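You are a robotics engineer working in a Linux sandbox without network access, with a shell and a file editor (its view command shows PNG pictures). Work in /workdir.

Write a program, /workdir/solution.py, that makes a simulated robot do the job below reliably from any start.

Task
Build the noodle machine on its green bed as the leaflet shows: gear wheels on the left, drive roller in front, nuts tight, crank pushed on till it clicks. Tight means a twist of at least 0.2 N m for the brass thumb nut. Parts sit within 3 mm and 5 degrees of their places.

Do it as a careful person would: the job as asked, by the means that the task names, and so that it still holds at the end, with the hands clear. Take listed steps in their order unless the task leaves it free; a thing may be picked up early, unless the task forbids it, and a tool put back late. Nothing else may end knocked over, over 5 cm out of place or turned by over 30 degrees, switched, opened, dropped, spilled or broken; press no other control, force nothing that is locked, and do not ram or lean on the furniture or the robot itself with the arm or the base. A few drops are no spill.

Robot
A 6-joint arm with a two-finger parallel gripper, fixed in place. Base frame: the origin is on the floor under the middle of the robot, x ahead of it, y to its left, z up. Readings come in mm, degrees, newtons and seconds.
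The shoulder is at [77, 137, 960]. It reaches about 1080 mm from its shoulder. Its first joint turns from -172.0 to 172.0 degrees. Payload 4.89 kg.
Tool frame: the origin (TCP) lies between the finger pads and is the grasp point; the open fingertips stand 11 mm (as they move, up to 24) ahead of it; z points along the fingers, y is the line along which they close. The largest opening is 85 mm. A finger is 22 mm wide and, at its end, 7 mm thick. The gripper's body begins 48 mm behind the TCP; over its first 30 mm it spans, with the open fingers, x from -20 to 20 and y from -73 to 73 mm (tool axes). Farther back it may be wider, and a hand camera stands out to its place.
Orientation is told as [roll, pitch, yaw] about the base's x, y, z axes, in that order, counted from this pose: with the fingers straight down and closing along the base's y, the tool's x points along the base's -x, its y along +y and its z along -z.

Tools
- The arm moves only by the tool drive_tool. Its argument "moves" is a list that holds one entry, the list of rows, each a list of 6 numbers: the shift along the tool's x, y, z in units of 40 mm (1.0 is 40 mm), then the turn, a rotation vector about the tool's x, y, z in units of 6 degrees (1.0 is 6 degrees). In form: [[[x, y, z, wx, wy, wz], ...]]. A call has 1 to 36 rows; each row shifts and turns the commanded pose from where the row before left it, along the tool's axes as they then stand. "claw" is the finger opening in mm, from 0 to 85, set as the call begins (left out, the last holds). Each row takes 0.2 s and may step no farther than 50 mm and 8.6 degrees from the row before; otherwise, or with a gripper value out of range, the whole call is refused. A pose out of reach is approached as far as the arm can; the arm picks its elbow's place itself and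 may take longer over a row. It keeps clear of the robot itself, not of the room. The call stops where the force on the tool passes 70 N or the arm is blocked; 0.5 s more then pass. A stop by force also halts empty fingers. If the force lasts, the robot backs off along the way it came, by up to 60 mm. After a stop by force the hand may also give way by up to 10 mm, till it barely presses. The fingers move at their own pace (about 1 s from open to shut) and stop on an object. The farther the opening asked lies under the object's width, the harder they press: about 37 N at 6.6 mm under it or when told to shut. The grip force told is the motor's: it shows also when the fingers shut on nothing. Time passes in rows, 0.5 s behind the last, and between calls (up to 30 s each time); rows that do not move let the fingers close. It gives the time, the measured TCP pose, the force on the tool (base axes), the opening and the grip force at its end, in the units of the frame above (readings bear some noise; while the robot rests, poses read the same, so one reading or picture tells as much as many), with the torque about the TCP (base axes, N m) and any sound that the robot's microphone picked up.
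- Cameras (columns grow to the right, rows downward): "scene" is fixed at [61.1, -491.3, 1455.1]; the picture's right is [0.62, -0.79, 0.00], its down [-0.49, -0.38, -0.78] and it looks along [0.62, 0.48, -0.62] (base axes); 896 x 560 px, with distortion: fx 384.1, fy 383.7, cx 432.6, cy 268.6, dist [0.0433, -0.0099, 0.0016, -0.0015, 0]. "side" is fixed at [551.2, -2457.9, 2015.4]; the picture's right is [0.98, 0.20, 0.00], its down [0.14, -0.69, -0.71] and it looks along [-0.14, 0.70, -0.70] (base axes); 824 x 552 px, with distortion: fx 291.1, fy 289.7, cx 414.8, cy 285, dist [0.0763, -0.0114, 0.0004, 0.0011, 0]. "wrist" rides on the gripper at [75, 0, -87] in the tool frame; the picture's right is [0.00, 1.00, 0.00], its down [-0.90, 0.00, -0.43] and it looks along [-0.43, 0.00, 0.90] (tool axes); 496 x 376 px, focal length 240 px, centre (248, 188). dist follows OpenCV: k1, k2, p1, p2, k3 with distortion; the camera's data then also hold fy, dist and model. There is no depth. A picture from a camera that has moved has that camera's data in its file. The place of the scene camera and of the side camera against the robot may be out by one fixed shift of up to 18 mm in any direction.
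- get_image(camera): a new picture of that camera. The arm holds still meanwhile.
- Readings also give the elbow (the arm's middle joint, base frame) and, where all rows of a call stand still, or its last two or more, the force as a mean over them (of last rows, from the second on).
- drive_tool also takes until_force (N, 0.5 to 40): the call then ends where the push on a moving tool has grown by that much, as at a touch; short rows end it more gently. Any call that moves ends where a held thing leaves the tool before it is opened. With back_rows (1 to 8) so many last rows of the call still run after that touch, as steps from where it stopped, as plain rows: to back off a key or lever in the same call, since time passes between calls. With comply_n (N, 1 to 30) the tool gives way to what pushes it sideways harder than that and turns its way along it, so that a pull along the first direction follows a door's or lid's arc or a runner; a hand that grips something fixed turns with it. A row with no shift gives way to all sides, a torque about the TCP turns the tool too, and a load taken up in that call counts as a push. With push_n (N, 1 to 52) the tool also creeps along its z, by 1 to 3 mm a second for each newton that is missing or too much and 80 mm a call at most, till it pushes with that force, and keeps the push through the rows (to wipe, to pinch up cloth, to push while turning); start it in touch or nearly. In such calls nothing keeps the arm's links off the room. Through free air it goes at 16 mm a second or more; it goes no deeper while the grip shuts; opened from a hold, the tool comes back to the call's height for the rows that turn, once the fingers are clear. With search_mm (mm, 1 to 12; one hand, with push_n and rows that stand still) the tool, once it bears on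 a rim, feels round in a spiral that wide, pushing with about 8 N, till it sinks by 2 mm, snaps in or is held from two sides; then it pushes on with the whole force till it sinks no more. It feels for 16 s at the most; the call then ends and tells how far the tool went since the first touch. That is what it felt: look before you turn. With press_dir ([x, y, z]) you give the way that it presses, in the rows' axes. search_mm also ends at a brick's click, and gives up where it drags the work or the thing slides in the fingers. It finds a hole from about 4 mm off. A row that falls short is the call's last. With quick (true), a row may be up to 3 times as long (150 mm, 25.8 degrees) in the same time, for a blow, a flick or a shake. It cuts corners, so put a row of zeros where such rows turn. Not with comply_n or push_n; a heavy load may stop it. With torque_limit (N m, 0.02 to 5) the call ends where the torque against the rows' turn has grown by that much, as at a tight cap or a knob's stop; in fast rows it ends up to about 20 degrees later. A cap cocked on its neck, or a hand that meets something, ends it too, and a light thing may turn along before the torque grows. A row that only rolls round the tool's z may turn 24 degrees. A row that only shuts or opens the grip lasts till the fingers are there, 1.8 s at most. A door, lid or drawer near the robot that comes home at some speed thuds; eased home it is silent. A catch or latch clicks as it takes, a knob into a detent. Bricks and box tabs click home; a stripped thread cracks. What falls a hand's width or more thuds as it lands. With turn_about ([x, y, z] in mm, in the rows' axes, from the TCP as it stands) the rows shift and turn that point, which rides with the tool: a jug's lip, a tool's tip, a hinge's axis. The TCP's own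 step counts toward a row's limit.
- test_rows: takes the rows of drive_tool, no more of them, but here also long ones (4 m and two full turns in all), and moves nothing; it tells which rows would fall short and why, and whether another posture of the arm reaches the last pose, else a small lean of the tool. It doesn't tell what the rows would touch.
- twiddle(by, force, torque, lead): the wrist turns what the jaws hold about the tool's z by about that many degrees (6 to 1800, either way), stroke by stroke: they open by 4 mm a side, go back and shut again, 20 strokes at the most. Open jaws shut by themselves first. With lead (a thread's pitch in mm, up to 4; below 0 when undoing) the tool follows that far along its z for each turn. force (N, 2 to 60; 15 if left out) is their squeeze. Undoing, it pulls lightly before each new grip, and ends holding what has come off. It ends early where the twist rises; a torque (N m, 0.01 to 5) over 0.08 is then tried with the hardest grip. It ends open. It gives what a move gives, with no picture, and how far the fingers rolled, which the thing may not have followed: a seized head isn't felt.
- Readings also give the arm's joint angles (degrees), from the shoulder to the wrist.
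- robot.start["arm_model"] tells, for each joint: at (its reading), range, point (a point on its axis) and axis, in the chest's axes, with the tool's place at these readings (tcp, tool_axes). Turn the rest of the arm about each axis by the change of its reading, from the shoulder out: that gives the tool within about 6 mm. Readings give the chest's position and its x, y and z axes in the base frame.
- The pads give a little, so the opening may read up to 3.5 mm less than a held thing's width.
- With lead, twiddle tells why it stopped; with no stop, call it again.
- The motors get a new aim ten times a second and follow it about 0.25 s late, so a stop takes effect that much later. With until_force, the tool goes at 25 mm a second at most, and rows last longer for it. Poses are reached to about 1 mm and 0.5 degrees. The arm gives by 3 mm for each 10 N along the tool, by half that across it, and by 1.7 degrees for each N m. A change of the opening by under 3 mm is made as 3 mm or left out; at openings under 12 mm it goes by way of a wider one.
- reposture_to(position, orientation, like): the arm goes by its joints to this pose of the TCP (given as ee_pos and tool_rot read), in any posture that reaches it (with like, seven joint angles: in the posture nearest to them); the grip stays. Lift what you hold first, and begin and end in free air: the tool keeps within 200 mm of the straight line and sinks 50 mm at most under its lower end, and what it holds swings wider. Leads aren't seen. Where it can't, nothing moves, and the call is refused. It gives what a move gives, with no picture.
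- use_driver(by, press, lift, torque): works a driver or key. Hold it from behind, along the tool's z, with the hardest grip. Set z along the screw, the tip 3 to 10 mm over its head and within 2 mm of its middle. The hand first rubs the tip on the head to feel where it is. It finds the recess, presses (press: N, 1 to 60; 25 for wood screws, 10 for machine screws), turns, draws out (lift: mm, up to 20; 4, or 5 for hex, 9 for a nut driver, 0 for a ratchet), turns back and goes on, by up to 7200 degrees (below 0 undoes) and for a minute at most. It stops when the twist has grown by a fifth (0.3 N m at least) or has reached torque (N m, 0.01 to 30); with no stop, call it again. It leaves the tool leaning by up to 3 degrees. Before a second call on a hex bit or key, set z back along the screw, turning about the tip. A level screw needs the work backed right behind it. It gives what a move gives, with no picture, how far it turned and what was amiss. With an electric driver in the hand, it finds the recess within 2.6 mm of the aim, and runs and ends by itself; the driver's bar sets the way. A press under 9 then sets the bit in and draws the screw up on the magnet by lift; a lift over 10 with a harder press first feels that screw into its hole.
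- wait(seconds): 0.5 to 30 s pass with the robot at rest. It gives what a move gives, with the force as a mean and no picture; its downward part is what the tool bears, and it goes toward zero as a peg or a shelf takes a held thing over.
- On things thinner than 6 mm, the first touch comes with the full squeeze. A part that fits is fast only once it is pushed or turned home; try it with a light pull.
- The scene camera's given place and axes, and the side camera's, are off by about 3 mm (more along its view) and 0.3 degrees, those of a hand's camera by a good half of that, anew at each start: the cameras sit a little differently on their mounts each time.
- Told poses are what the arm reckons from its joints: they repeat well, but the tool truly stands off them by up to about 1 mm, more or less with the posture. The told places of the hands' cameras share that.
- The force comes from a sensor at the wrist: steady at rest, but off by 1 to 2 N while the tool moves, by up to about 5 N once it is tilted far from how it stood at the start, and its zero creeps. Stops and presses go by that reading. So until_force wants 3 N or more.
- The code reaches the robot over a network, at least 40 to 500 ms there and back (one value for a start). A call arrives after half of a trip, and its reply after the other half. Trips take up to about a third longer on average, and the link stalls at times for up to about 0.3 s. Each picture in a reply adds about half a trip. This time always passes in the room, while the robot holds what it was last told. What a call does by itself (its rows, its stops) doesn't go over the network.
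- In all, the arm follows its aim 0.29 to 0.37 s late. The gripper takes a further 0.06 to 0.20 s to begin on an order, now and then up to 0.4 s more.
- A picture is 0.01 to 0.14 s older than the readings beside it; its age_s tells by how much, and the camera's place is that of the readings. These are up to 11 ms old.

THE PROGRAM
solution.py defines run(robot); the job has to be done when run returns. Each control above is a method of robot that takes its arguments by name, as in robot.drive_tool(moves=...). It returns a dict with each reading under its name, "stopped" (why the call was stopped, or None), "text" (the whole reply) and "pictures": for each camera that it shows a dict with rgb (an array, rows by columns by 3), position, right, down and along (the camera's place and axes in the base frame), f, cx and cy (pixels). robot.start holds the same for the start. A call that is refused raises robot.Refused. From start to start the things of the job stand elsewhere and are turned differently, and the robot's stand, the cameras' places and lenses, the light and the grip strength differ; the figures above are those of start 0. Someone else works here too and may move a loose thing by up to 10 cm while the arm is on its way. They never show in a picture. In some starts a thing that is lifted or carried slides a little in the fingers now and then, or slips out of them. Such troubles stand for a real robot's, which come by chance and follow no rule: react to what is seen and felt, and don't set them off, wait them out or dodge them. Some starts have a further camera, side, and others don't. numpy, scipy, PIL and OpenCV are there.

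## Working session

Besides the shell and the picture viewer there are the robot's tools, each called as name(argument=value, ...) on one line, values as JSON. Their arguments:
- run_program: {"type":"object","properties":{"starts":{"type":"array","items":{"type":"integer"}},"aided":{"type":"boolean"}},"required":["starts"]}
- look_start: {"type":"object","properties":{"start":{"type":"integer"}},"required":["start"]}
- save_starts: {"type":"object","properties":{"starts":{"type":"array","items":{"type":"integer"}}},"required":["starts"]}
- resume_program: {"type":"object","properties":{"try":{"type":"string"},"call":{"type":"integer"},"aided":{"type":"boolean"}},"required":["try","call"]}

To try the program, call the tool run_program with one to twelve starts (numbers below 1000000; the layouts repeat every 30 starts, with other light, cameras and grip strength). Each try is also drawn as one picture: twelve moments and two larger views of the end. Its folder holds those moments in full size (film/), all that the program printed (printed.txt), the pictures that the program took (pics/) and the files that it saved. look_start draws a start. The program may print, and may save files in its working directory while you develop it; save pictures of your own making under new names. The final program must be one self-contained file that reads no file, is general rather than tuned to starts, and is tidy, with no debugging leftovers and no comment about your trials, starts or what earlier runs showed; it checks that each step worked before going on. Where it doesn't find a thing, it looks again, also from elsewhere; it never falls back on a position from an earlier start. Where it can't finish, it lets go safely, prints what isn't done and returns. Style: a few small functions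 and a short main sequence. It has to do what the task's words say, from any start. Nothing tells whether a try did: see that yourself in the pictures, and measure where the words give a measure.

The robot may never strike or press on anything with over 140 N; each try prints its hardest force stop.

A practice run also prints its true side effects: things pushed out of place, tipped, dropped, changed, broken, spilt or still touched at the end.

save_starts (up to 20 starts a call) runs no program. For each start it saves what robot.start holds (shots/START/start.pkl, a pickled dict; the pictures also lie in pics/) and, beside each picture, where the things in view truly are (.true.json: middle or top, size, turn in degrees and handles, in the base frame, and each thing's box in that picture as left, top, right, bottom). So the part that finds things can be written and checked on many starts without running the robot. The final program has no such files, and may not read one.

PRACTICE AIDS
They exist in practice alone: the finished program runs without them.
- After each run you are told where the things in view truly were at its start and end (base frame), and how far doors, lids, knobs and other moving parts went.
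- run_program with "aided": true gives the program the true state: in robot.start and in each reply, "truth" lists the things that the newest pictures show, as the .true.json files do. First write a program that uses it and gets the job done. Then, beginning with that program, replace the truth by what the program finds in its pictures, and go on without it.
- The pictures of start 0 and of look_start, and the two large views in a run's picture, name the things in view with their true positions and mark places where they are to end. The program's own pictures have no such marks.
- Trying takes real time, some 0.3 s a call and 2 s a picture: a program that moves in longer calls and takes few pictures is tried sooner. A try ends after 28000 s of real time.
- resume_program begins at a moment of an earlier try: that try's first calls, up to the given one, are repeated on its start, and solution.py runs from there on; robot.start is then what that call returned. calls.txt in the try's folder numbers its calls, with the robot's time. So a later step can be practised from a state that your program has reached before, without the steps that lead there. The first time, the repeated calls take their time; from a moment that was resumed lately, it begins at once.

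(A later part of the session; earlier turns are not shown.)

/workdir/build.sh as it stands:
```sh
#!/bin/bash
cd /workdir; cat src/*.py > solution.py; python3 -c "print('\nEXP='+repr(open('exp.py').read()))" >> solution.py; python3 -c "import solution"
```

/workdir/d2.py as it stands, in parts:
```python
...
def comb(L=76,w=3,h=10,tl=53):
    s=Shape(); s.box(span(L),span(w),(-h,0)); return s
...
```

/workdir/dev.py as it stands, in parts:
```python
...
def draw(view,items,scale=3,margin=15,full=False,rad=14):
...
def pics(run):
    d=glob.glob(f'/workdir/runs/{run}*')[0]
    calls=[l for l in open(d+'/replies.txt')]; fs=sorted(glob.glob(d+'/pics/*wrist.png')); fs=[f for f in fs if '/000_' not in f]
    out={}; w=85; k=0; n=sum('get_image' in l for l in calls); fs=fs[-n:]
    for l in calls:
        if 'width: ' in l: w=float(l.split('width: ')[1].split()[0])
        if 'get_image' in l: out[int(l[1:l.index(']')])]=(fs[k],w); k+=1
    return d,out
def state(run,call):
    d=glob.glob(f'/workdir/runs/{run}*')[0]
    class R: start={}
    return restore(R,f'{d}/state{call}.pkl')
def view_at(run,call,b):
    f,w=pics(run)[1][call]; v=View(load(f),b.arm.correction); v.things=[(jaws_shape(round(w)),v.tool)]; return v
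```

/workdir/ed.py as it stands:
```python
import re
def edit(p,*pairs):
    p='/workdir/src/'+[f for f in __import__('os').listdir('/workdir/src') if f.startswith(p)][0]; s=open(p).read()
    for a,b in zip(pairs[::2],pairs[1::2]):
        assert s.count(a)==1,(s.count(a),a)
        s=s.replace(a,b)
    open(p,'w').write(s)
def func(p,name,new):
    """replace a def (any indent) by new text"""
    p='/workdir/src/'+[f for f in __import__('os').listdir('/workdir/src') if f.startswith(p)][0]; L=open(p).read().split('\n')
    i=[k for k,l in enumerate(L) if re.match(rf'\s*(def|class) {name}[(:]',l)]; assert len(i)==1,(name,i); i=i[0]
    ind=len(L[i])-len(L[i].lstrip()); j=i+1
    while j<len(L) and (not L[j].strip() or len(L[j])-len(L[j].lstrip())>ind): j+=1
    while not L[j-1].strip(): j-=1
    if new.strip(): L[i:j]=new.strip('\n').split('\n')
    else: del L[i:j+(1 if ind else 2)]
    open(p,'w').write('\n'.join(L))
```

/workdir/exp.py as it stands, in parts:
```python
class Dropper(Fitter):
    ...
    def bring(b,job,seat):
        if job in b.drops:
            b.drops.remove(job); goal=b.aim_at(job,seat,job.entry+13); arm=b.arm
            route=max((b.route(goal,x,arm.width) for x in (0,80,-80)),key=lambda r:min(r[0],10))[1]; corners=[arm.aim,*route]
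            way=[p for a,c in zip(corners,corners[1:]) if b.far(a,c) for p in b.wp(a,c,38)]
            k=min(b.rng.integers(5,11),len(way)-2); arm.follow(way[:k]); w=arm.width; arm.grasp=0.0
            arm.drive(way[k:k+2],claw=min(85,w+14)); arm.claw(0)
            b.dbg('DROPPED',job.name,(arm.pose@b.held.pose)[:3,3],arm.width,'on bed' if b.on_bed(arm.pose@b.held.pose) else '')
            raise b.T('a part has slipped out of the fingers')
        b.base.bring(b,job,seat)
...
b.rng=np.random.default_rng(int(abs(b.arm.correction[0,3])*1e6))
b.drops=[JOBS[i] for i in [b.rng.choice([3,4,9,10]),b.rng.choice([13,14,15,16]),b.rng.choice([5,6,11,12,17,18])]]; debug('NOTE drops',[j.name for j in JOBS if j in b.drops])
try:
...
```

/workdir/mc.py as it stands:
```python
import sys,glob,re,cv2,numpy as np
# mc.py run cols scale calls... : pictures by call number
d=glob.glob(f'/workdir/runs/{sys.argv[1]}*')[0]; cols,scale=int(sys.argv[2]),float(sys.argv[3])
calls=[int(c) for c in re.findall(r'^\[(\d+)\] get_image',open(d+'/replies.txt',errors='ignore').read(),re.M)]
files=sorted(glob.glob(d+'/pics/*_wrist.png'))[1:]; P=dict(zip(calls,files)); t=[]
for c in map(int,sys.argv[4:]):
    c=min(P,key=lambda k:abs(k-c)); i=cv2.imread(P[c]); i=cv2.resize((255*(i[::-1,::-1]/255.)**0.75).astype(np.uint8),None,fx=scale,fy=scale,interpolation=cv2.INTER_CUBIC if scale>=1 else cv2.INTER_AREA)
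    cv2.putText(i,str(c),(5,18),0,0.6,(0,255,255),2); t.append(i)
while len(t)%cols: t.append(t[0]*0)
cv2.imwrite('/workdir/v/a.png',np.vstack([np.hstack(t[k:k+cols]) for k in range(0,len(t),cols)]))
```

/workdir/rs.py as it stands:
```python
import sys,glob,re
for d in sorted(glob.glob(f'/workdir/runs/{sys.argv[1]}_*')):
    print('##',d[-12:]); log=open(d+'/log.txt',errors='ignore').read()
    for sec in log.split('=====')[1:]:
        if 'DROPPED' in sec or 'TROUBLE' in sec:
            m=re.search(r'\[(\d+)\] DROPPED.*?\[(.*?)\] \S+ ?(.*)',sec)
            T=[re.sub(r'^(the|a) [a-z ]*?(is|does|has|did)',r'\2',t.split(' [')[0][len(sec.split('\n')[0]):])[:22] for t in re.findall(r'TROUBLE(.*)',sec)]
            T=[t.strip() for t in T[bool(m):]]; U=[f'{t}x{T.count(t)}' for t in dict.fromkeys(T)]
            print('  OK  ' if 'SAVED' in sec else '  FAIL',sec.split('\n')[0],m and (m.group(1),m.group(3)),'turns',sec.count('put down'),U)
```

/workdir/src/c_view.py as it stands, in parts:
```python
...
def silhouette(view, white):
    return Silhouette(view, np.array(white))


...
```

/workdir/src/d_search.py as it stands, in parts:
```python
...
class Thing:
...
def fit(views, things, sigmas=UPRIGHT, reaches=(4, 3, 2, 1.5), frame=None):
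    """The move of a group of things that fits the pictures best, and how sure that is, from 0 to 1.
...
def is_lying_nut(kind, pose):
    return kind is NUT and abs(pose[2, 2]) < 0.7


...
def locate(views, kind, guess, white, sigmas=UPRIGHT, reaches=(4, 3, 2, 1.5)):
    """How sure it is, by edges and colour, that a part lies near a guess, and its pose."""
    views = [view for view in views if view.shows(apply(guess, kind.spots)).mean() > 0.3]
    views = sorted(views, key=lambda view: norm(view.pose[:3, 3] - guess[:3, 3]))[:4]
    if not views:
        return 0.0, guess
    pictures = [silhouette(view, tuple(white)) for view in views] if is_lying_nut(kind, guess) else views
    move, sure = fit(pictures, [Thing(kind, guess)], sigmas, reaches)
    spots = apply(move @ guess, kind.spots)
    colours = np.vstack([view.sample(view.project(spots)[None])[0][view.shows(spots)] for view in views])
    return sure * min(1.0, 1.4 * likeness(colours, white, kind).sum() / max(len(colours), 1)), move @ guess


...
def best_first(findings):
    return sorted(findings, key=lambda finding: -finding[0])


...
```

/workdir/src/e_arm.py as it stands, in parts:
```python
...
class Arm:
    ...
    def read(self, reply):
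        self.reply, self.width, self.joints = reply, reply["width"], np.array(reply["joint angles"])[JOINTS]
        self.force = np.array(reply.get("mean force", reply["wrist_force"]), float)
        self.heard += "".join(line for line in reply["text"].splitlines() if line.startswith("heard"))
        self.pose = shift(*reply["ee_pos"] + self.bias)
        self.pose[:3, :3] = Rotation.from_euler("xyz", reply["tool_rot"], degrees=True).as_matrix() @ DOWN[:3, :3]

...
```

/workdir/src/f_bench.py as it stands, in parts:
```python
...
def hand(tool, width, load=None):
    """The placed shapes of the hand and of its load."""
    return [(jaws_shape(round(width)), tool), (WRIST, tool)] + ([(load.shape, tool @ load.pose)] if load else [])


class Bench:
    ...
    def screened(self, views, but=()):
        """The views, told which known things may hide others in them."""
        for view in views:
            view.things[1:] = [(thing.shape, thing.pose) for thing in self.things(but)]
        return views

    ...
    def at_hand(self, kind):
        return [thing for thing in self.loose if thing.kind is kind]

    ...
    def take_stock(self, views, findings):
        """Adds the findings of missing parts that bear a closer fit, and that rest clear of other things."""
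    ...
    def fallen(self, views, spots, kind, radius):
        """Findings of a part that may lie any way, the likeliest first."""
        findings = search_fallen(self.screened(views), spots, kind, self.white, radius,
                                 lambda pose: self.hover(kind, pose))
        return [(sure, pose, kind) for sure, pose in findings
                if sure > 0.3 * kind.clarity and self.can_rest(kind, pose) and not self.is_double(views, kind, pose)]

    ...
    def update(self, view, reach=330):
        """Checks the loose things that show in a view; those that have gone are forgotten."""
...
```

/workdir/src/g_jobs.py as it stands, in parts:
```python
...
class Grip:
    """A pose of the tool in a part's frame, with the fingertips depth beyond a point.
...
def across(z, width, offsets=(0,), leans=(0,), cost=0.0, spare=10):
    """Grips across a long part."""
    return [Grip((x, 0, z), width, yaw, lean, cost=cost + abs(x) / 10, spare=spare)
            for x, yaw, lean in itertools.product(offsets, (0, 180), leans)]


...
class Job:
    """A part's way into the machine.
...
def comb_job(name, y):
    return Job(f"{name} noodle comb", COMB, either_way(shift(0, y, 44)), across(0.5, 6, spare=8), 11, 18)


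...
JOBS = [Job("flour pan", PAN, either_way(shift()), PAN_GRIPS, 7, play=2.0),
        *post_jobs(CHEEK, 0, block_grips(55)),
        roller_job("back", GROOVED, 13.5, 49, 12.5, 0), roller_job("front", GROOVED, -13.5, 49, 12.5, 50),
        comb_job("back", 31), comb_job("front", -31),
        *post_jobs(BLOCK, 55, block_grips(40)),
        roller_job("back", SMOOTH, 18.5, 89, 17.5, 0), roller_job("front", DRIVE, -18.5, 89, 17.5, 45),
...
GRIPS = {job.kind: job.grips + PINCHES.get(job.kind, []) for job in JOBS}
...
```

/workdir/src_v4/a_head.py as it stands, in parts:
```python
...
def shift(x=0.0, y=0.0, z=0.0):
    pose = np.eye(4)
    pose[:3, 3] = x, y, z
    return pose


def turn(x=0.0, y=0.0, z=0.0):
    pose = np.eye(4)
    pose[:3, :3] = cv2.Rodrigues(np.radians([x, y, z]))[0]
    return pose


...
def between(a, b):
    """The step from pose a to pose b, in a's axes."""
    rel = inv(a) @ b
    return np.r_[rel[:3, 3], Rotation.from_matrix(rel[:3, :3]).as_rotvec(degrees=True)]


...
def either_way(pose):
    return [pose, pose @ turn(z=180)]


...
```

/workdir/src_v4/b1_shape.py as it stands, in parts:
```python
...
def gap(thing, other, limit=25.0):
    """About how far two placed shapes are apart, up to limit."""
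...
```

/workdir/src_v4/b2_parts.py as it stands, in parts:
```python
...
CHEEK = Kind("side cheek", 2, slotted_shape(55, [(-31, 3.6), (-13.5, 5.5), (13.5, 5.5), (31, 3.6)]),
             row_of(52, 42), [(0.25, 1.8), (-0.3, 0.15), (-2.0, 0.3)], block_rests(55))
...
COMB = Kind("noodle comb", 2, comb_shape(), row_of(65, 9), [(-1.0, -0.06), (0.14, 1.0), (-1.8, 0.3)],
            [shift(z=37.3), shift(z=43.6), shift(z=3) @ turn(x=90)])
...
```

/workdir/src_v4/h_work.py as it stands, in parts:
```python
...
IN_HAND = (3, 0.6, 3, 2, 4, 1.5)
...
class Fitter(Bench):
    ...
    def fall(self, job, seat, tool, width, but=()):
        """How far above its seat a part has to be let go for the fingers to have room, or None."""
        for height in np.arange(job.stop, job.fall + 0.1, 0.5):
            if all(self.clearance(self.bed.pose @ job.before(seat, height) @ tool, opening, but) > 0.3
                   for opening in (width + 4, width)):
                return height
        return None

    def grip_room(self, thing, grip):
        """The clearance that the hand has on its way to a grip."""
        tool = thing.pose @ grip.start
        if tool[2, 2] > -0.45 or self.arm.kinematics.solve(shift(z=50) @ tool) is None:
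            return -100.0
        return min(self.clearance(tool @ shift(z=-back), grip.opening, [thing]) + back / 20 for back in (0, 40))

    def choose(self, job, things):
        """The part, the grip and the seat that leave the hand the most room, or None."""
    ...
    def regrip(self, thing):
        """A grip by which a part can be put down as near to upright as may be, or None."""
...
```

```bash
cd /workdir && cat > /tmp/e.py <<'E'
from ed import *
edit('d_','''    pictures = [silhouette(view, tuple(white)) for view in views] if is_lying_nut(kind, guess) else views
    move, sure = fit(pictures, [Thing(kind, guess)], sigmas, reaches)
''','''    if is_lying_nut(kind, guess):
        move, sure = fit([silhouette(view, tuple(white)) for view in views], [Thing(kind, guess)], sigmas, reaches)
        sure *= 0.8  # a contour alone proves less than all the edges
    else:
        move, sure = fit(views, [Thing(kind, guess)], sigmas, reaches)
''')
E
PYTHONPATH=. python3 /tmp/e.py; grep -a -A3 '^\[182\] closer' runs/031_start97/log.txt | cut -c1-140; cat > d51.py <<'E'
from d34 import *
r='031_start97'; d,P=pics(r); s=max(x for x in (int(f.split('state')[1][:-4]) for f in glob.glob(d+'/state*')) if x<150); b=state(r,s); kind=COMB
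b.loose=[t for t in b.loose if t.kind is not COMB]
b.spots=[(a.pose[:2,3]+e.pose[:2,3])/2 for a,e in itertools.combinations_with_replacement(state(r,min(int(f.split('state')[1][:-4]) for f in glob.glob(d+'/state*'))).loose,2)]
for v in [view_at(r,k,b) for k in (178,180,182)]: b.update(v,450)
views=[view_at(r,k,b) for k in (184,186,188)]; p=np.array([663,152,764.]); S=b.spots; b.spots=[]
b.take_stock(views,b.fallen(views,[p]*3,kind,40)[:5]); b.spots=S; t=b.at_hand(kind)[0]; print(t.pose.round(2))
job=JOBS[6]
for g in job.grips:
    tool=t.pose@g.start; print(round(b.grip_room(t,g),1),[(x.kind.name,round(float(min(gap(pc,(x.shape,x.pose)) for pc in hand(tool,g.opening))),1)) for x in (b.bed,b.rack)],[b.fall(job,s,g.tool,g.width,[t]) for s in job.seats])
R=best_first((b.grip_room(t,g),g) for g in GRIPS[kind]); print([(round(float(x),1),g.width,round(g.tool[0,3])) for x,g in R[:6]])
g=b.regrip(t); print(g and (g.width,g.tool[:3,3]))
pickle.dump(t.pose,open('v/comb.pkl','wb'))
E
python3 d51.py
```

```text
[182] closer noodle comb 0.78 [663.31 151.92 764.48] [0.2  0.26 0.95]
[188] found noodle comb 0.81 [662.37 151.3  767.88] 2.26 [0.2  0.31 0.93]
[188] turn over noodle comb [662.37 151.3  767.88] [0.2  0.31 0.93] None
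[188] TROUBLE front noodle comb there is no free grip on the noodle comb [662.15 149.59 909.47] 85.2
[[  0.98  -0.1   -0.18 662.38]
 [  0.04   0.95  -0.32 151.29]
 [  0.2    0.31   0.93 767.9 ]
 [  0.     0.     0.     1.  ]]
-7.5 [('green bed', 6.2), ('rack', 21.2)] [np.float64(15.0), np.float64(15.0)]
-100.0 [('green bed', 6.2), ('rack', 21.2)] [np.float64(15.0), np.float64(15.0)]
[(-7.5, 6, 0), (-100.0, 6, 0), (-100.0, 29, 0), (-100.0, 29, -6), (-100.0, 29, -12), (-100.0, 29, -16)]
None
```

```bash
cd /workdir && cat > /tmp/e.py <<'E'
from ed import *
edit('g_','''    return Job(f"{name} noodle comb", COMB, either_way(shift(0, y, 44)), across(0.5, 6, spare=8), 11, 18)
''','''    askew = [Grip((0, 0, 0.5), 6, yaw, lean, cost=6, spare=8 + abs(tilt) / 3, tilt=tilt)
             for yaw, lean, tilt in itertools.product((0, 180), (0, -12, 12), (0, -20, 20)) if lean or tilt]
    return Job(f"{name} noodle comb", COMB, either_way(shift(0, y, 44)), across(0.5, 6, spare=8) + askew, 11, 18)
''')
E
PYTHONPATH=. python3 /tmp/e.py; sed -i 's/^for g in job.grips:/c=b.choose(job,[t]); print(c and (c[1].cost,b.grip_room(t,c[1]),(t.pose@c[1].start)[:3,2]))\nfor g in []:/' d51.py; python3 d51.py | tail -3; sed -n '/===== back noodle/,/===== front noodle/p' runs/031_start98/log.txt | grep -av ' see \|machine\|rack 0' | cut -c1-130 | head -8; sed -n '/===== left top bar/,/===== right top/p' runs/031_start91/log.txt | grep -a 'TROUBLE\|found\|gripped\|closer' | cut -c1-130 | head -14
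```

```text
(9.333333333333334, np.float64(19.586405129589366), array([ 0.2 , -0.02, -0.98]))
[(20.6, 6, -5), (19.6, 6, 0), (16.9, 6, 5), (0.1, 6, -5), (-0.9, 6, 5), (-0.9, 6, 5)]
(6, array([-0.  ,  0.  , 24.49]))
[152] ===== back noodle comb
[152] choose 4.18 0.0 6 [ 0.   -0.   24.49] [-0.  0. -1.]
[154] choose 4.18 0.0 6 [ 0.   -0.   24.49] [-0.  0. -1.]
[157] gripped 6.1 [-0.06 -0.02  0.66] [ 0.29 -0.19  0.02 -0.    0.    0.06]
[159] hold 0.83 [-0.39 -0.01 -0.28  0.1  -0.08  0.25] 6.1 [ 0.27  0.17 -0.06]
[161] hold 0.79 [-0.17  0.27 -0.25  0.91 -0.18 -0.31] 6.1 [ 0.42  0.74 -0.29]
[164] fall 15.5 [0.27 0.03 0.19 0.2  0.16 0.09]
[165] lowered -1.69 [-0.44 -2.87  6.39] False
[269] gripped 20.0 [-0.9  -0.24  0.86] [ 0.11 -0.68 -0.02  0.1  -0.   -0.08]
[274] TROUBLE left top bar a part has slipped out of the fingers [452.06 196.39 916.05] 0.0
[280] closer top bar 0.71 [456.55 165.94 749.67] [0. 1. 0.]
[286] found top bar 0.71 [453.7  177.   749.91] 16.0 [ 0.  1. -0.]
[291] gripped 7.9 [-1.13 -0.01  0.16] [ 0.26  0.49 -0.04 -0.1   0.2   0.17]
[292] TROUBLE left top bar a part has slipped out of the fingers [357.78 337.31 794.17] 0.0
[298] closer top bar 0.84 [356.64 336.96 751.56] [-0.  0.  1.]
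[304] found top bar 0.81 [356.69 337.   739.63] 99.8 [ 0. -0.  1.]
[309] gripped 0.0 [-0.66  0.11  0.77] [ 0.21 -0.1  -0.18 -0.1  -0.3   0.04]
[311] TROUBLE left top bar the fingers did not close on the top bar [356.02 336.71 818.95] 18.0
[317] closer top bar 0.77 [296.47 383.91 751.45] [-0.  0.  1.]
[324] found top bar 0.88 [296.48 383.89 739.23] 102.73 [-0.  0.  1.]
[329] gripped 20.0 [-0.57 -0.75  1.49] [-0.62 -1.17 -0.36  0.1  -0.1   0.01]
```

```bash
cd /workdir && sed -n '/===== back noodle/,/===== front noodle/p' runs/031_start98/log.txt | grep -av ' see \|machine\|rack 0' | cut -c1-130 | sed -n 9,20p; sed -e 's/\[b.rng.choice(\[3,4,9,10\]),b.rng.choice(\[13,14,15,16\]),b.rng.choice(\[5,6,11,12,17,18\])\]/[b.rng.choice([5,6]),b.rng.choice([13,14]),b.rng.choice([15,16])]/; s/integers(5,11)/integers(3,9)/' exp_drop3.py > exp.py; grep -c '13,14\])' exp.py; ./build.sh
```

```text
[169] inspect back noodle comb 0.83 3.51 [-1.22 -0.14 10.45  0.37  0.37 -0.4 ]
[171] inspect back noodle comb 0.84 3.32 [-1.71 -0.23  9.8  -0.09  6.7  -0.19]
[178] turn over noodle comb [497.36 222.97 806.74] [-0.12 -0.    0.99] None
[178] TROUBLE back noodle comb there is no free grip on the noodle comb [484.06 193.83 977.97] 84.7
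[180] inspect back noodle comb 0.89 0.67 [-0.09  1.8  -0.52  2.01  0.3  -1.72]
[180] SAVED
[180] ===== front noodle comb
1
```

run_program(starts=[99,101,102,103,104])

```text
start 99: the program ran to its end; ended at 2440 s after 627 calls; force stops 0; side effects: nm nut0 on the floor; picture: runs/032_start99/film.png
truly, at the start (base frame, mm): flour pan middle [828.0, -203.0, 751.0], turned -47.0 degrees; side cheek middle [548.0, -81.0, 768.0], turned -134.0 degrees; bearing block middle [548.0, -217.0, 760.0], turned -38.0 degrees; top bar middle [474.0, -208.0, 752.0], turned -48.0 degrees; side cheek middle [694.0, -262.0, 768.0], turned 146.0 degrees; bearing block middle [658.0, -337.0, 760.0], turned -37.0 degrees; top bar middle [611.0, -367.0, 752.0], turned -53.0 degrees; noodle comb middle [770.0, 110.0, 773.0], turned -128.0 degrees; noodle comb middle [796.0, 90.0, 773.0], turned -128.0 degrees; grooved roller middle [829.0, 70.0, 780.0], turned -38.0 degrees; grooved roller middle [865.0, 42.0, 780.0], turned -38.0 degrees; long drive roller middle [899.0, 4.0, 780.0], turned -38.0 degrees; short smooth roller middle [946.0, -22.0, 780.0], turned -38.0 degrees; dough hopper middle [1064.0, -101.0, 760.0], turned -130.0 degrees; brass thumb nut middle [423.0, -278.0, 748.0], turned 29.0 degrees; brass thumb nut middle [483.0, -286.0, 748.0], turned -125.0 degrees
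truly, at the end (base frame, mm): flour pan middle [696.0, -102.0, 765.0], turned 45.0 degrees; side cheek middle [650.0, -148.0, 781.0], turned 135.0 degrees; bearing block middle [743.0, -56.0, 829.0], turned -45.0 degrees; top bar middle [650.0, -149.0, 861.0], turned -45.0 degrees; side cheek middle [744.0, -56.0, 781.0], turned 134.0 degrees; bearing block middle [650.0, -149.0, 829.0], turned -45.0 degrees; top bar middle [743.0, -55.0, 861.0], turned -45.0 degrees; noodle comb middle [675.0, -80.0, 793.0], turned -136.0 degrees; noodle comb middle [719.0, -124.0, 793.0], turned -136.0 degrees; grooved roller middle [709.0, -108.0, 803.0], turned -46.0 degrees; grooved roller middle [691.0, -90.0, 803.0], turned -46.0 degrees; long drive roller middle [681.0, -93.0, 843.0], turned -45.0 degrees; winding crank middle [594.0, -450.0, 751.0], turned -44.0 degrees; noodle machine leaflet middle [893.0, -384.0, 873.0], turned -136.0 degrees
exec(EXP,dict(globals(),robot=robot,fresh=fresh))
    ~~~~^^^^^^^^^^^^^^^^^^^^^^^^^^^^^^^^^^^^^^^^^^^^^
  File "<string>", line 21, in <module>
  File "solution.py", line 1714, in complete
    self.recover(job)
    ~~~~~~~~~~~~^^^^^
  File "<string>", line 3, in recover
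RuntimeError: too many calls

real 3904

start 101: the program ran to its end; ended at 2195 s after 583 calls; force stops 0; side effects: none; picture: runs/032_start101/film.png
truly, at the start (base frame, mm): flour pan middle [616.0, 288.0, 751.0], turned -167.0 degrees; side cheek middle [315.0, 308.0, 768.0], turned -75.0 degrees; bearing block middle [315.0, -30.0, 760.0], turned -111.0 degrees; top bar middle [441.0, 2.0, 752.0], turned -3.0 degrees; side cheek middle [627.0, 134.0, 768.0], turned -3.0 degrees; bearing block middle [313.0, 165.0, 760.0], turned 72.0 degrees; top bar middle [476.0, 68.0, 752.0], turned 1.0 degrees; noodle comb middle [368.0, 541.0, 773.0], turned -90.0 degrees; noodle comb middle [400.0, 540.0, 773.0], turned -90.0 degrees; grooved roller middle [439.0, 545.0, 780.0], turned 0.0 degrees; grooved roller middle [484.0, 545.0, 780.0], turned 0.0 degrees; long drive roller middle [534.0, 536.0, 780.0], turned 0.0 degrees; short smooth roller middle [587.0, 545.0, 780.0], turned 0.0 degrees; dough hopper middle [815.0, 508.0, 760.0], turned -167.0 degrees; brass thumb nut middle [393.0, -46.0, 748.0], turned -76.0 degrees; brass thumb nut middle [452.0, -57.0, 748.0], turned -103.0 degrees
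truly, at the end (base frame, mm): flour pan middle [465.0, 270.0, 765.0], turned -90.0 degrees; side cheek middle [464.0, 335.0, 781.0], turned -180.0 degrees; bearing block middle [465.0, 203.0, 829.0], turned 0.0 degrees; top bar middle [466.0, 336.0, 861.0], turned 0.0 degrees; side cheek middle [465.0, 204.0, 781.0], turned 0.0 degrees; bearing block middle [465.0, 336.0, 829.0], turned 0.0 degrees; top bar middle [465.0, 204.0, 861.0], turned 0.0 degrees; noodle comb middle [496.0, 271.0, 793.0], turned -90.0 degrees; noodle comb middle [434.0, 270.0, 793.0], turned -90.0 degrees; grooved roller middle [478.0, 275.0, 803.0], turned 0.0 degrees; grooved roller middle [451.0, 275.0, 803.0], turned 0.0 degrees; long drive roller middle [446.0, 267.0, 843.0], turned 180.0 degrees; short smooth roller middle [484.0, 273.0, 843.0], turned 0.0 degrees; dough hopper middle [465.0, 270.0, 883.0], turned -90.0 degrees; brass thumb nut middle [419.0, 336.0, 871.0], turned -79.0 degrees; brass thumb nut middle [511.0, 204.0, 871.0], turned 134.0 degrees
ALL DONE
real 3611

start 102: the program ran to its end; ended at 3055 s after 782 calls; force stops 0; side effects: nm nut1 on the floor; picture: runs/032_start102/film.png
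truly, at the start (base frame, mm): flour pan middle [762.0, -268.0, 751.0], turned 126.0 degrees; side cheek middle [444.0, -349.0, 768.0], turned -71.0 degrees; bearing block middle [411.0, -169.0, 760.0], turned 38.0 degrees; top bar middle [478.0, -238.0, 752.0], turned 145.0 degrees; side cheek middle [593.0, -379.0, 768.0], turned 153.0 degrees; bearing block middle [678.0, -354.0, 760.0], turned -53.0 degrees; top bar middle [564.0, -434.0, 752.0], turned -48.0 degrees; noodle comb middle [732.0, 80.0, 773.0], turned -144.0 degrees; noodle comb middle [751.0, 54.0, 773.0], turned -144.0 degrees; grooved roller middle [778.0, 25.0, 780.0], turned -54.0 degrees; grooved roller middle [804.0, -11.0, 780.0], turned -54.0 degrees; long drive roller middle [827.0, -57.0, 780.0], turned -54.0 degrees; short smooth roller middle [865.0, -95.0, 780.0], turned -54.0 degrees; dough hopper middle [1037.0, -161.0, 760.0], turned 121.0 degrees; brass thumb nut middle [312.0, -321.0, 748.0], turned -164.0 degrees; brass thumb nut middle [364.0, -251.0, 748.0], turned -127.0 degrees
truly, at the end (base frame, mm): flour pan middle [626.0, -173.0, 765.0], turned -135.0 degrees; side cheek middle [579.0, -219.0, 781.0], turned -45.0 degrees; bearing block middle [673.0, -127.0, 829.0], turned -45.0 degrees; top bar middle [579.0, -220.0, 861.0], turned 135.0 degrees; side cheek middle [673.0, -126.0, 781.0], turned 135.0 degrees; bearing block middle [579.0, -220.0, 829.0], turned -45.0 degrees; top bar middle [673.0, -127.0, 861.0], turned -45.0 degrees; noodle comb middle [648.0, -195.0, 793.0], turned -135.0 degrees; noodle comb middle [603.0, -151.0, 793.0], turned -135.0 degrees; grooved roller middle [639.0, -179.0, 803.0], turned -45.0 degrees; grooved roller middle [620.0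, -160.0, 803.0], turned -45.0 degrees; long drive roller middle [610.0, -163.0, 843.0], turned -45.0 degrees; short smooth roller middle [643.0, -183.0, 843.0], turned -45.0 degrees; dough hopper middle [1037.0, -161.0, 760.0], turned 121.0 degrees; brass thumb nut middle [705.0, -159.0, 871.0], turned 134.0 degrees; brass thumb nut middle [712.0, 627.0, 8.0], turned -149.0 degrees
exec(EXP,dict(globals(),robot=robot,fresh=fresh))
    ~~~~^^^^^^^^^^^^^^^^^^^^^^^^^^^^^^^^^^^^^^^^^^^^^
  File "<string>", line 21, in <module>
  File "solution.py", line 1714, in complete
    self.recover(job)
    ~~~~~~~~~~~~^^^^^
  File "<string>", line 3, in recover
RuntimeError: too many calls

real 4675

start 103: the program ran to its end; ended at 1033 s after 257 calls; force stops 0; side effects: none; picture: runs/032_start103/film.png
truly, at the start (base frame, mm): flour pan middle [626.0, 319.0, 751.0], turned 159.0 degrees; side cheek middle [333.0, 292.0, 768.0], turned -50.0 degrees; bearing block middle [397.0, 118.0, 760.0], turned -53.0 degrees; top bar middle [308.0, 67.0, 752.0], turned -71.0 degrees; side cheek middle [592.0, 181.0, 768.0], turned -173.0 degrees; bearing block middle [629.0, 123.0, 760.0], turned -175.0 degrees; top bar middle [544.0, 71.0, 752.0], turned -1.0 degrees; noodle comb middle [413.0, 550.0, 773.0], turned -95.0 degrees; noodle comb middle [445.0, 547.0, 773.0], turned -95.0 degrees; grooved roller middle [484.0, 548.0, 780.0], turned -5.0 degrees; grooved roller middle [529.0, 544.0, 780.0], turned -5.0 degrees; long drive roller middle [578.0, 531.0, 780.0], turned -5.0 degrees; short smooth roller middle [632.0, 535.0, 780.0], turned -5.0 degrees; dough hopper middle [786.0, 543.0, 760.0], turned 178.0 degrees; brass thumb nut middle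 [371.0, 28.0, 748.0], turned 111.0 degrees; brass thumb nut middle [389.0, -22.0, 748.0], turned -90.0 degrees
truly, at the end (base frame, mm): flour pan middle [464.0, 312.0, 765.0], turned -90.0 degrees; side cheek middle [568.0, 327.0, 772.0], turned 2.0 degrees; bearing block middle [397.0, 118.0, 760.0], turned -53.0 degrees; top bar middle [308.0, 67.0, 752.0], turned -71.0 degrees; side cheek middle [464.0, 386.0, 782.0], turned 180.0 degrees; bearing block middle [629.0, 123.0, 760.0], turned -175.0 degrees; top bar middle [544.0, 71.0, 752.0], turned -1.0 degrees; noodle comb middle [413.0, 550.0, 773.0], turned -95.0 degrees; noodle comb middle [445.0, 547.0, 773.0], turned -95.0 degrees; grooved roller middle [484.0, 548.0, 780.0], turned -5.0 degrees; grooved roller middle [529.0, 544.0, 780.0], turned -5.0 degrees; long drive roller middle [578.0, 531.0, 780.0], turned -5.0 degrees; short smooth roller middle [632.0, 535.0, 780.0], turned -5.0 degrees; dough hopper middle [786.0, 543.0, 760.0], turned 178.0 degrees; brass thumb nut middle [371.0, 28.0, 748.0], turned 111.0 degrees; brass thumb nut middle [389.0, -22.0, 748.0], turned -90.0 degrees
exec(EXP,dict(globals(),robot=robot,fresh=fresh))
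    ~~~~^^^^^^^^^^^^^^^^^^^^^^^^^^^^^^^^^^^^^^^^^^^^^
  File "<string>", line 21, in <module>
  File "solution.py", line 1714, in complete
    self.recover(job)
    ~~~~~~~~~~~~^^^^^
  File "<string>", line 3, in recover
RuntimeError: too many calls

real 1577

start 104: the program ran to its end; ended at 2061 s after 574 calls; force stops 0; side effects: nm nut2 on the floor; picture: runs/032_start104/film.png
truly, at the start (base frame, mm): flour pan middle [721.0, -173.0, 751.0], turned -48.0 degrees; side cheek middle [555.0, -277.0, 768.0], turned -37.0 degrees; bearing block middle [430.0, -201.0, 760.0], turned -42.0 degrees; top bar middle [287.0, -169.0, 752.0], turned -156.0 degrees; side cheek middle [444.0, -18.0, 768.0], turned -119.0 degrees; bearing block middle [647.0, -261.0, 760.0], turned 120.0 degrees; top bar middle [526.0, -360.0, 752.0], turned -42.0 degrees; noodle comb middle [670.0, 129.0, 773.0], turned -124.0 degrees; noodle comb middle [696.0, 111.0, 773.0], turned -124.0 degrees; grooved roller middle [731.0, 92.0, 780.0], turned -34.0 degrees; grooved roller middle [769.0, 67.0, 780.0], turned -34.0 degrees; long drive roller middle [805.0, 32.0, 780.0], turned -34.0 degrees; short smooth roller middle [854.0, 9.0, 780.0], turned -34.0 degrees; dough hopper middle [937.0, -100.0, 760.0], turned -50.0 degrees; brass thumb nut middle [447.0, -283.0, 748.0], turned -137.0 degrees; brass thumb nut middle [362.0, -224.0, 748.0], turned -151.0 degrees
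truly, at the end (base frame, mm): flour pan middle [591.0, -68.0, 765.0], turned 45.0 degrees; side cheek middle [543.0, -113.0, 781.0], turned -45.0 degrees; bearing block middle [544.0, -114.0, 829.0], turned -45.0 degrees; top bar middle [637.0, -21.0, 861.0], turned 135.0 degrees; side cheek middle [636.0, -20.0, 781.0], turned 135.0 degrees; bearing block middle [638.0, -21.0, 829.0], turned 135.0 degrees; top bar middle [543.0, -114.0, 861.0], turned -45.0 degrees; noodle comb middle [612.0, -88.0, 793.0], turned -135.0 degrees; noodle comb middle [568.0, -44.0, 793.0], turned -135.0 degrees; grooved roller middle [602.0, -73.0, 803.0], turned -45.0 degrees; grooved roller middle [583.0, -55.0, 803.0], turned -45.0 degrees; long drive roller middle [575.0, -57.0, 843.0], turned -45.0 degrees; short smooth roller middle [607.0, -76.0, 843.0], turned -45.0 degrees; dough hopper middle [937.0, -100.0, 760.0], turned -50.0 degrees; brass thumb nut middle [670.0, -53.0, 871.0], turned 156.0 degrees; brass thumb nut middle [576.0, -146.0, 871.0], turned 128.0 degrees
exec(EXP,dict(globals(),robot=robot,fresh=fresh))
    ~~~~^^^^^^^^^^^^^^^^^^^^^^^^^^^^^^^^^^^^^^^^^^^^^
  File "<string>", line 21, in <module>
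  File "solution.py", line 1714, in complete
    self.recover(job)
    ~~~~~~~~~~~~^^^^^
  File "<string>", line 3, in recover
RuntimeError: too many calls

real 3371
```

```bash
cd /workdir && python3 rs.py 032 | cut -c1-150; for s in 99 102 104; do echo "# $s"; sed -n '/DROPPED.*nut/,$p' runs/032_start$s/log.txt | grep -a 'DROPPED\|found\|turn over\|put down\|slipped' | grep -av 'found.* 0\.[0-3]' | sed 's/brass thumb //' | cut -c1-100 | head -8;  grep -a 'heard: thud' runs/032_start$s/replies.txt | sed 's/\] .*heard/] heard/' | cut -c1-30 | tr '\n' ' '; done; echo '# 103'; tac runs/032_start103/log.txt | sed '/=====/q' | tac | grep -av ' see \|machine\|rack 0' | cut -c1-120 | head -16
```

```text
## 032_start101
  OK    front noodle comb ('127', 'on bed') turns 1 []
  OK    front right thumb nut ('332', '') turns 0 []
  OK    back right thumb nut ('386', '') turns 2 []
## 032_start102
  OK    flour pan None turns 0 ['the fingers did not cx1']
  OK    front noodle comb ('148', '') turns 1 []
  OK    back left thumb nut ('310', '') turns 0 []
  OK    back right thumb nut ('415', '') turns 1 ['a brass thumb nut isx2']
  FAIL  front left thumb nut None turns 0 ['a brass thumb nut isx6']
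## 032_start103
  FAIL  right side cheek None turns 1 ['the side cheek does nx1', 'a part has slipped oux3', 'a side cheek is not tx3']
## 032_start104
  OK    front noodle comb ('136', '') turns 0 ['the fingers did not cx1']
  OK    front right thumb nut ('323', '') turns 0 []
  FAIL  front left thumb nut ('410', 'on bed') turns 0 ['there is no free viewx3', 'a brass thumb nut isx2']
## /032_start99
  OK    back noodle comb ('123', 'on bed') turns 0 []
  OK    back left thumb nut ('303', '') turns 0 []
  FAIL  front left thumb nut None turns 0 ['a brass thumb nut isx5', 'there is no free viewx1']
# 99
[303] DROPPED back left thumb nut [ 477.78 -247.12  805.74] 0.0 
[303] TROUBLE back left thumb nut a part has slipped out of the fingers [ 477.39 -247.29  831.26] 0.
[479] TROUBLE front left thumb nut a nut is not to be found [1052.1   -70.88  844.56] 85.2
[511] TROUBLE front left thumb nut a nut is not to be found [ 349.57 -157.41  820.8 ] 85.2
[551] TROUBLE front left thumb nut a nut is not to be found [ 610.2  -347.76  943.13] 85.2
[589] TROUBLE front left thumb nut a nut is not to be found [335.14  -0.07 821.21] 85.2
[627] TROUBLE front left thumb nut a nut is not to be found [ 627.86 -455.05  847.74] 85.2
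[302] heard: thud [303] heard: thud, thud, thud, # 102
[310] DROPPED back left thumb nut [ 461.99 -223.81  824.28] 0.0 
[310] TROUBLE back left thumb nut a part has slipped out of the fingers [ 462.25 -223.82  850.09] 0.
[415] DROPPED back right thumb nut [ 530.01 -358.69  805.61] 0.0 
[415] TROUBLE back right thumb nut a part has slipped out of the fingers [ 530.82 -358.77  831.58] 0
[447] TROUBLE back right thumb nut a nut is not to be found [1002.08  -98.07  823.91] 85.3
[479] TROUBLE back right thumb nut a nut is not to be found [240.42 -62.42 847.47] 85.3
[511] found nut 0.61 [ 371.21 -381.21  751.08] -166.26 [0. 1. 0.]
[517] turn over nut [ 371.21 -381.21  751.08] [0. 1. 0.] 25
[147] heard: thud [309] heard: thud [310] heard: thud, thud # 104
[323] DROPPED front right thumb nut [ 418.72 -246.13  806.42] 0.0 
[323] TROUBLE front right thumb nut a part has slipped out of the fingers [ 419.64 -246.36  832.91] 
[335] found nut 0.8 [ 425.37 -197.83  739.37] -0.0 [ 0. -0.  1.]
[410] DROPPED front left thumb nut [ 497.1  -114.26  902.58] 0.0 on bed
[410] TROUBLE front left thumb nut a part has slipped out of the fingers [ 497.54 -114.4   928.93] 0
[494] TROUBLE front left thumb nut a nut is not to be found [899.29  76.74 853.29] 85.2
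[550] TROUBLE front left thumb nut a nut is not to be found [901.27 -27.26 821.2 ] 85.2
[409] heard: thud, thud [410] heard: thud, thud # 103
[55] ===== right side cheek
[55] choose 0.0 0.0 20 [ 0.  -0.  56.7] [-0.  0. -1.]
[57] choose 0.0 0.0 20 [ 0.  -0.  56.7] [-0.  0. -1.]
[60] gripped 20.1 [-0.23  0.17  0.13] [-0.33  0.6   0.52 -0.1  -0.2  -0.33]
[62] hold 0.32 [-0.13 -0.02  0.02 -4.47  1.12 -0.92] 20.1 [-0.34 -0.04 -0.27]
[62] TROUBLE right side cheek the side cheek does not show clearly in the fingers [332.05 292.01 812.35] 20.1
[64] TROUBLE right side cheek a part has slipped out of the fingers [521.85 314.21 947.15] 0.0
[66] inspect right side cheek 0.13 0.52 [-0.99 -0.03  1.22 -1.23 -0.12 -0.35]
[68] inspect right side cheek 0.1 0.84 [-0.69 -0.18  2.42 -1.28 -0.22 -0.32]
[75] closer side cheek 0.81 [449.29 309.63 783.66] [-0.    0.01 -1.  ]
[81] found side cheek 0.49 [451.96 311.53 810.87] -140.9 [ 0.    0.01 -1.  ]
[81] turn over side cheek [451.96 311.53 810.87] [ 0.    0.01 -1.  ] 20
[86] gripped 20.1 [-0.47  0.31 -0.11] [-0.23 -0.66 -0.4   0.2  -0.16 -0.15]
[88] hold 0.56 [-0.65  0.02 -0.74  0.35  2.55 -0.19] 20.1 [-0.53  0.42 -3.9 ]
[90] TROUBLE right side cheek a part has slipped out of the fingers [624.63 326.08 856.98] 0.0
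[96] closer side cheek 0.86 [616.12 334.79 766.59] [-0.  0. -1.]
```

```bash
cd /workdir && sed -n '/^\[96\] closer/,$p' runs/032_start103/log.txt | grep -av ' see \|machine\|rack 0' | cut -c1-120 | head -17; grep -a 'left the tool' runs/032_start103/replies.txt | sed 's/| tool_rot.*]]//' | cut -c1-130; python3 mc.py 032_start103 4 0.75 57 62 79 88 100 109 125 131
```

```text
[96] closer side cheek 0.86 [616.12 334.79 766.59] [-0.  0. -1.]
[102] found side cheek 0.71 [616.27 334.8  793.4 ] -104.97 [ 0. -0. -1.]
[102] turn over side cheek [616.27 334.8  793.4 ] [ 0. -0. -1.] 20
[107] gripped 20.1 [-1.24  3.32  0.17] [ 0.35 -0.46 -0.04 -0.07  0.3   0.07]
[109] hold 0.67 [ 0.33 -0.01 -0.08 -0.03 -0.59  0.04] 20.1 [-1.08  3.61 -3.16]
[110] TROUBLE right side cheek a part has slipped out of the fingers [621.49 347.19 863.41] 0.0
[116] closer side cheek 0.85 [620.04 363.18 766.78] [-0.  0. -1.]
[122] found side cheek 0.8 [619.98 363.33 793.95] 69.32 [-0. -0. -1.]
[122] turn over side cheek [619.98 363.33 793.95] [-0. -0. -1.] 20
[127] gripped 20.1 [-1.52  3.52  0.12] [-0.87 -0.09  0.74  0.2  -0.1  -0.19]
[129] hold 0.6 [-0.41 -0.08 -0.48 -0.68 -0.55  0.12] 20.1 [-1.58  3.07 -3.97]
[131] hold 0.87 [ 0.03 -0.03  0.13 -0.14  0.05  0.13] 20.1 [ 1.95 -1.58 -5.35]
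[135] put down [628.73 298.34 800.  ] [1. 0. 0.] [ 0.05 -0.88  0.86 -0.18 -0.1   0.11]
[157] closer side cheek 0.41 [ 665.34 -108.19  750.09] [0. 1. 0.]
[163] found side cheek 0.35 [676.14 -87.46 793.9 ] -0.09 [-0.01  0.01 -1.  ]
[163] found side cheek 0.35 [676.15 -87.47 793.94] -0.09 [-0.01  0.01 -1.  ]
[163] found side cheek 0.3 [654.88 -87.51 794.32] -0.26 [ 0.  0. -1.]
[64] drive_tool {} 26 t: 165.7 | ee_pos: [522.9, 314.1, 947.5]  | stopped in row 3: the held thing left the tool; the commanded po
[90] drive_tool {} 9 t: 274.6 | ee_pos: [625.8, 326.3, 857.3]  | stopped in row 5: the held thing left the tool; the commanded pos
[110] drive_tool {} 31 t: 359.1 | ee_pos: [622.6, 347.5, 863.7]  | stopped in row 5: the held thing left the tool; the commanded p
```

View /workdir/v/a.png

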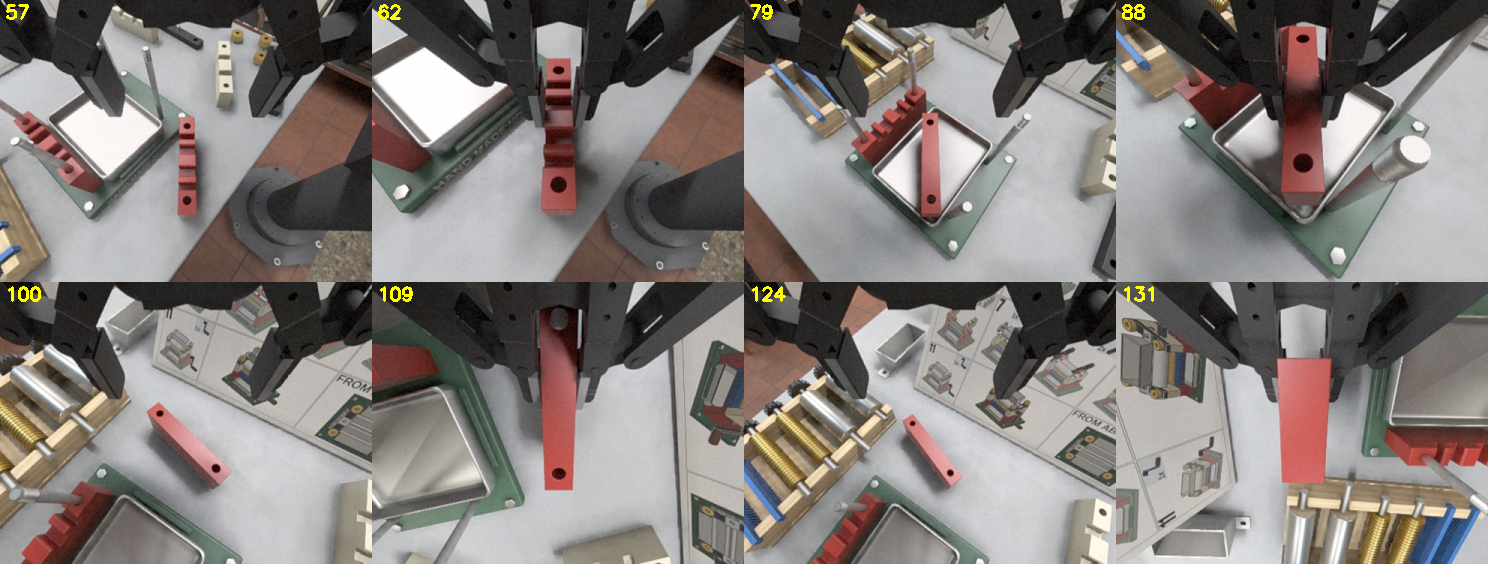

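```bash
cd /workdir && grep -a '^\[13[4-9]\]' runs/032_start103/replies.txt | sed 's/| torque.*| width/| width/; s/| joint angles.*]]//; s/| wrist_force: [^|]*//' | cut -c1-210; python3 - <<'E'
import glob,re,collections,numpy as np
H=collections.defaultdict(list)
for f in glob.glob('/workdir/runs/02[4-9]*/log.txt')+glob.glob('/workdir/runs/03*/log.txt'):
    for sec in open(f,errors='ignore').read().split('=====')[1:]:
        for s in re.findall(r'\] hold (\S+)',sec.split('TROUBLE')[0]): H[sec.split('\n')[0].split()[-1]].append(float(s))
print({k:(len(v),sorted(v)[:4]) for k,v in H.items()})
E
cat > d52.py <<'E'
from d34 import *
r='032_start103'; b=state(r,55); job=JOBS[2]; t,g,seat=b.choose(job,b.at_hand(CHEEK)); b.loose.remove(t); v=view_at(r,62,b); b.screened([v]); T=[]
for sig,re_ in ((IN_HAND,(8,5,3,2,1.5)),(IN_HAND,(3,2,1.5)),((3,.6,3,.7,4,1),(8,5,3,2,1.5)),((3,.6,3,.7,4,1),(4,3,2,1.5))):
    q=v.tool@inv(g.tool); m,s=fit([v],[Thing(CHEEK,q)],sig,re_,v.tool); print(round(s,2),between(np.eye(4),inv(v.tool)@m@v.tool).round(1)); T.append(cv2.resize(draw(v,[(CHEEK.shape,m@q)],scale=2,margin=10,rad=14),(150,400)))
cv2.imwrite('v/a.png',np.hstack(T))
E
python3 d52.py
```

```text
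[134] drive_tool {} 3 t: 466.9 | ee_pos: [629.2, 309.9, 841.3] | tool_rot: [-0.4, 45.5, -89.3] | mean force: [1.55, -1.99, -5.41] | width: 20.1 | gripper_force: 37.4 
[135] drive_tool {'until_force': 4} 16 t: 470.7 | ee_pos: [629.0, 310.2, 815.5] | tool_rot: [-0.5, 45.4, -89.8] | width: 20.1 | gripper_force: 37.3  | stopped in row 15: the force on the tool changed by as much
[136] drive_tool {'claw': 28.1} 1 t: 472.0 | ee_pos: [629.1, 310.4, 815.6] | tool_rot: [-0.5, 45.4, -89.8] | mean force: [1.9, -1.66, -2.82] | width: 28.8 | gripper_force: 0.0 
[137] drive_tool {} 6 t: 474.0 | ee_pos: [629.4, 281.6, 843.2] | tool_rot: [-0.5, 45.4, -89.8] | mean force: [1.48, -1.25, -2.17] | width: 28.8 | gripper_force: 0.0 
[138] drive_tool {'claw': 85} 20 t: 479.1 | ee_pos: [592.8, 305.8, 1016.7] | tool_rot: [0.0, -0.2, -33.7] | mean force: [-0.85, 0.3, 0.0] | width: 85.2 | gripper_force: 0.1 
[139] get_image {'camera': 'wrist'} 0 taken
{'cheek': (238, [0.32, 0.63, 0.65, 0.68]), 'roller': (333, [0.27, 0.4, 0.44, 0.44]), 'comb': (177, [0.69, 0.72, 0.72, 0.72]), 'block': (200, [0.58, 0.64, 0.67, 0.68]), 'bar': (177, [0.6, 0.6, 0.62, 0.62]), 'nut': (225, [0.54, 0.65, 0.66, 0.7]), 'hopper': (52, [0.57, 0.6, 0.61, 0.62]), 'crank': (51, [0.38, 0.52, 0.67, 0.7]), 'pan': (20, [0.42, 0.44, 0.47, 0.48])}
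0.32 [ 0.1 -0.  -0.1 -4.5  1.2 -1. ]
0.2 [-0.1  0.3  0.9 -0.9  1.4 -1. ]
0.2 [ 0.1 -0.  -0.2  0.   1.2 -1.3]
0.16 [-0.3  0.2  1.7 -0.   1.5 -1. ]
```

```bash
cd /workdir && cat > d52.py <<'E'
from d34 import *
r='032_start103'; b=state(r,55); job=JOBS[2]; t,g,seat=b.choose(job,b.at_hand(CHEEK)); b.loose.remove(t); v=view_at(r,62,b); b.screened([v]); F=[]
for x,z,sw in itertools.product((-16,-8,0,8,16),(0,6,12,18,24),(-20,-10,0,10,20)):
    q=v.tool@shift(x,0,z+17)@turn(y=sw)@shift(z=-17)@inv(g.tool); m,s=fit([v],[Thing(CHEEK,q)],IN_HAND,(8,5,3,2,1.5),v.tool); F.append((s,between(np.eye(4),inv(v.tool)@m@q@g.tool).round(1),(x,z,sw)))
for f in best_first(F)[:3]: print(round(f[0],2),*f[1:])
E
python3 d52.py; python3 - <<'E'
import glob,re,numpy as np
for f in sorted(glob.glob('/workdir/runs/02[4-9]*/log.txt')+glob.glob('/workdir/runs/03*/log.txt')):
    log=open(f,errors='ignore').read(); o=[]
    for c,s,v in re.findall(r'\[(\d+)\] hold (\S+) \[(.*?)\]',log):
        v=np.array(v.split(),float)
        if float(s)>0.45 and (np.abs(v[:3]).max()>3 or abs(v[4])>5): o.append(f'{c}:{v[0]:.0f},{v[2]:.0f},{v[4]:.0f}')
    if o: print(f[14:26],*o[:6])
E
```

```text
0.8 [ 4.4  0.  17.   0.4  0.4  0.3] (8, 18, 0)
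0.8 [ 4.4  0.  17.1  0.4  0.4  0.3] (0, 24, 0)
0.8 [ 4.4  0.  17.1  0.4  0.3  0.3] (0, 24, -10)
025_start19/ 33:-0,5,1
025_start20/ 33:-1,5,-4 434:2,0,-11
025_start22/ 31:-5,2,10 33:-3,0,11
025_start34/ 42:0,4,-2 172:-0,6,1
026_start1/l 45:-6,4,24 210:-1,3,1
026_start2/l 366:7,2,-21
026_start3/l 157:0,4,5 275:-2,0,7 278:3,-1,-6 294:-8,4,21 313:-8,0,-1
026_start5/l 153:8,-0,2 156:-2,4,-2
027_start10/ 447:0,12,1
027_start12/ 698:-2,5,-0
027_start8/l 134:0,-4,-2
028_start62/ 162:0,16,1
029_start73/ 115:-0,3,-0
029_start77/ 127:2,0,-5 197:3,-1,-7 267:2,-1,-6 312:4,-1,-9 370:3,-0,-7 383:3,-1,-8
029_start79/ 82:-3,4,-0 270:-6,1,13 540:0,5,-1
029_start80/ 209:-1,4,2 344:-4,0,0
030_start91/ 50:-0,3,-0 206:1,4,-4 270:3,-1,-6 282:3,-0,-7
030_start92/ 49:0,6,-1 145:0,3,-0
030_start93/ 49:0,6,-0
030_start97/ 246:-0,3,-0
031_start90/ 631:-9,3,19
031_start91/ 61:0,6,-0 197:0,15,-0
032_start101 434:-7,4,19
032_start102 524:-8,5,19
032_start99/ 203:0,14,1 268:-0,4,0
```

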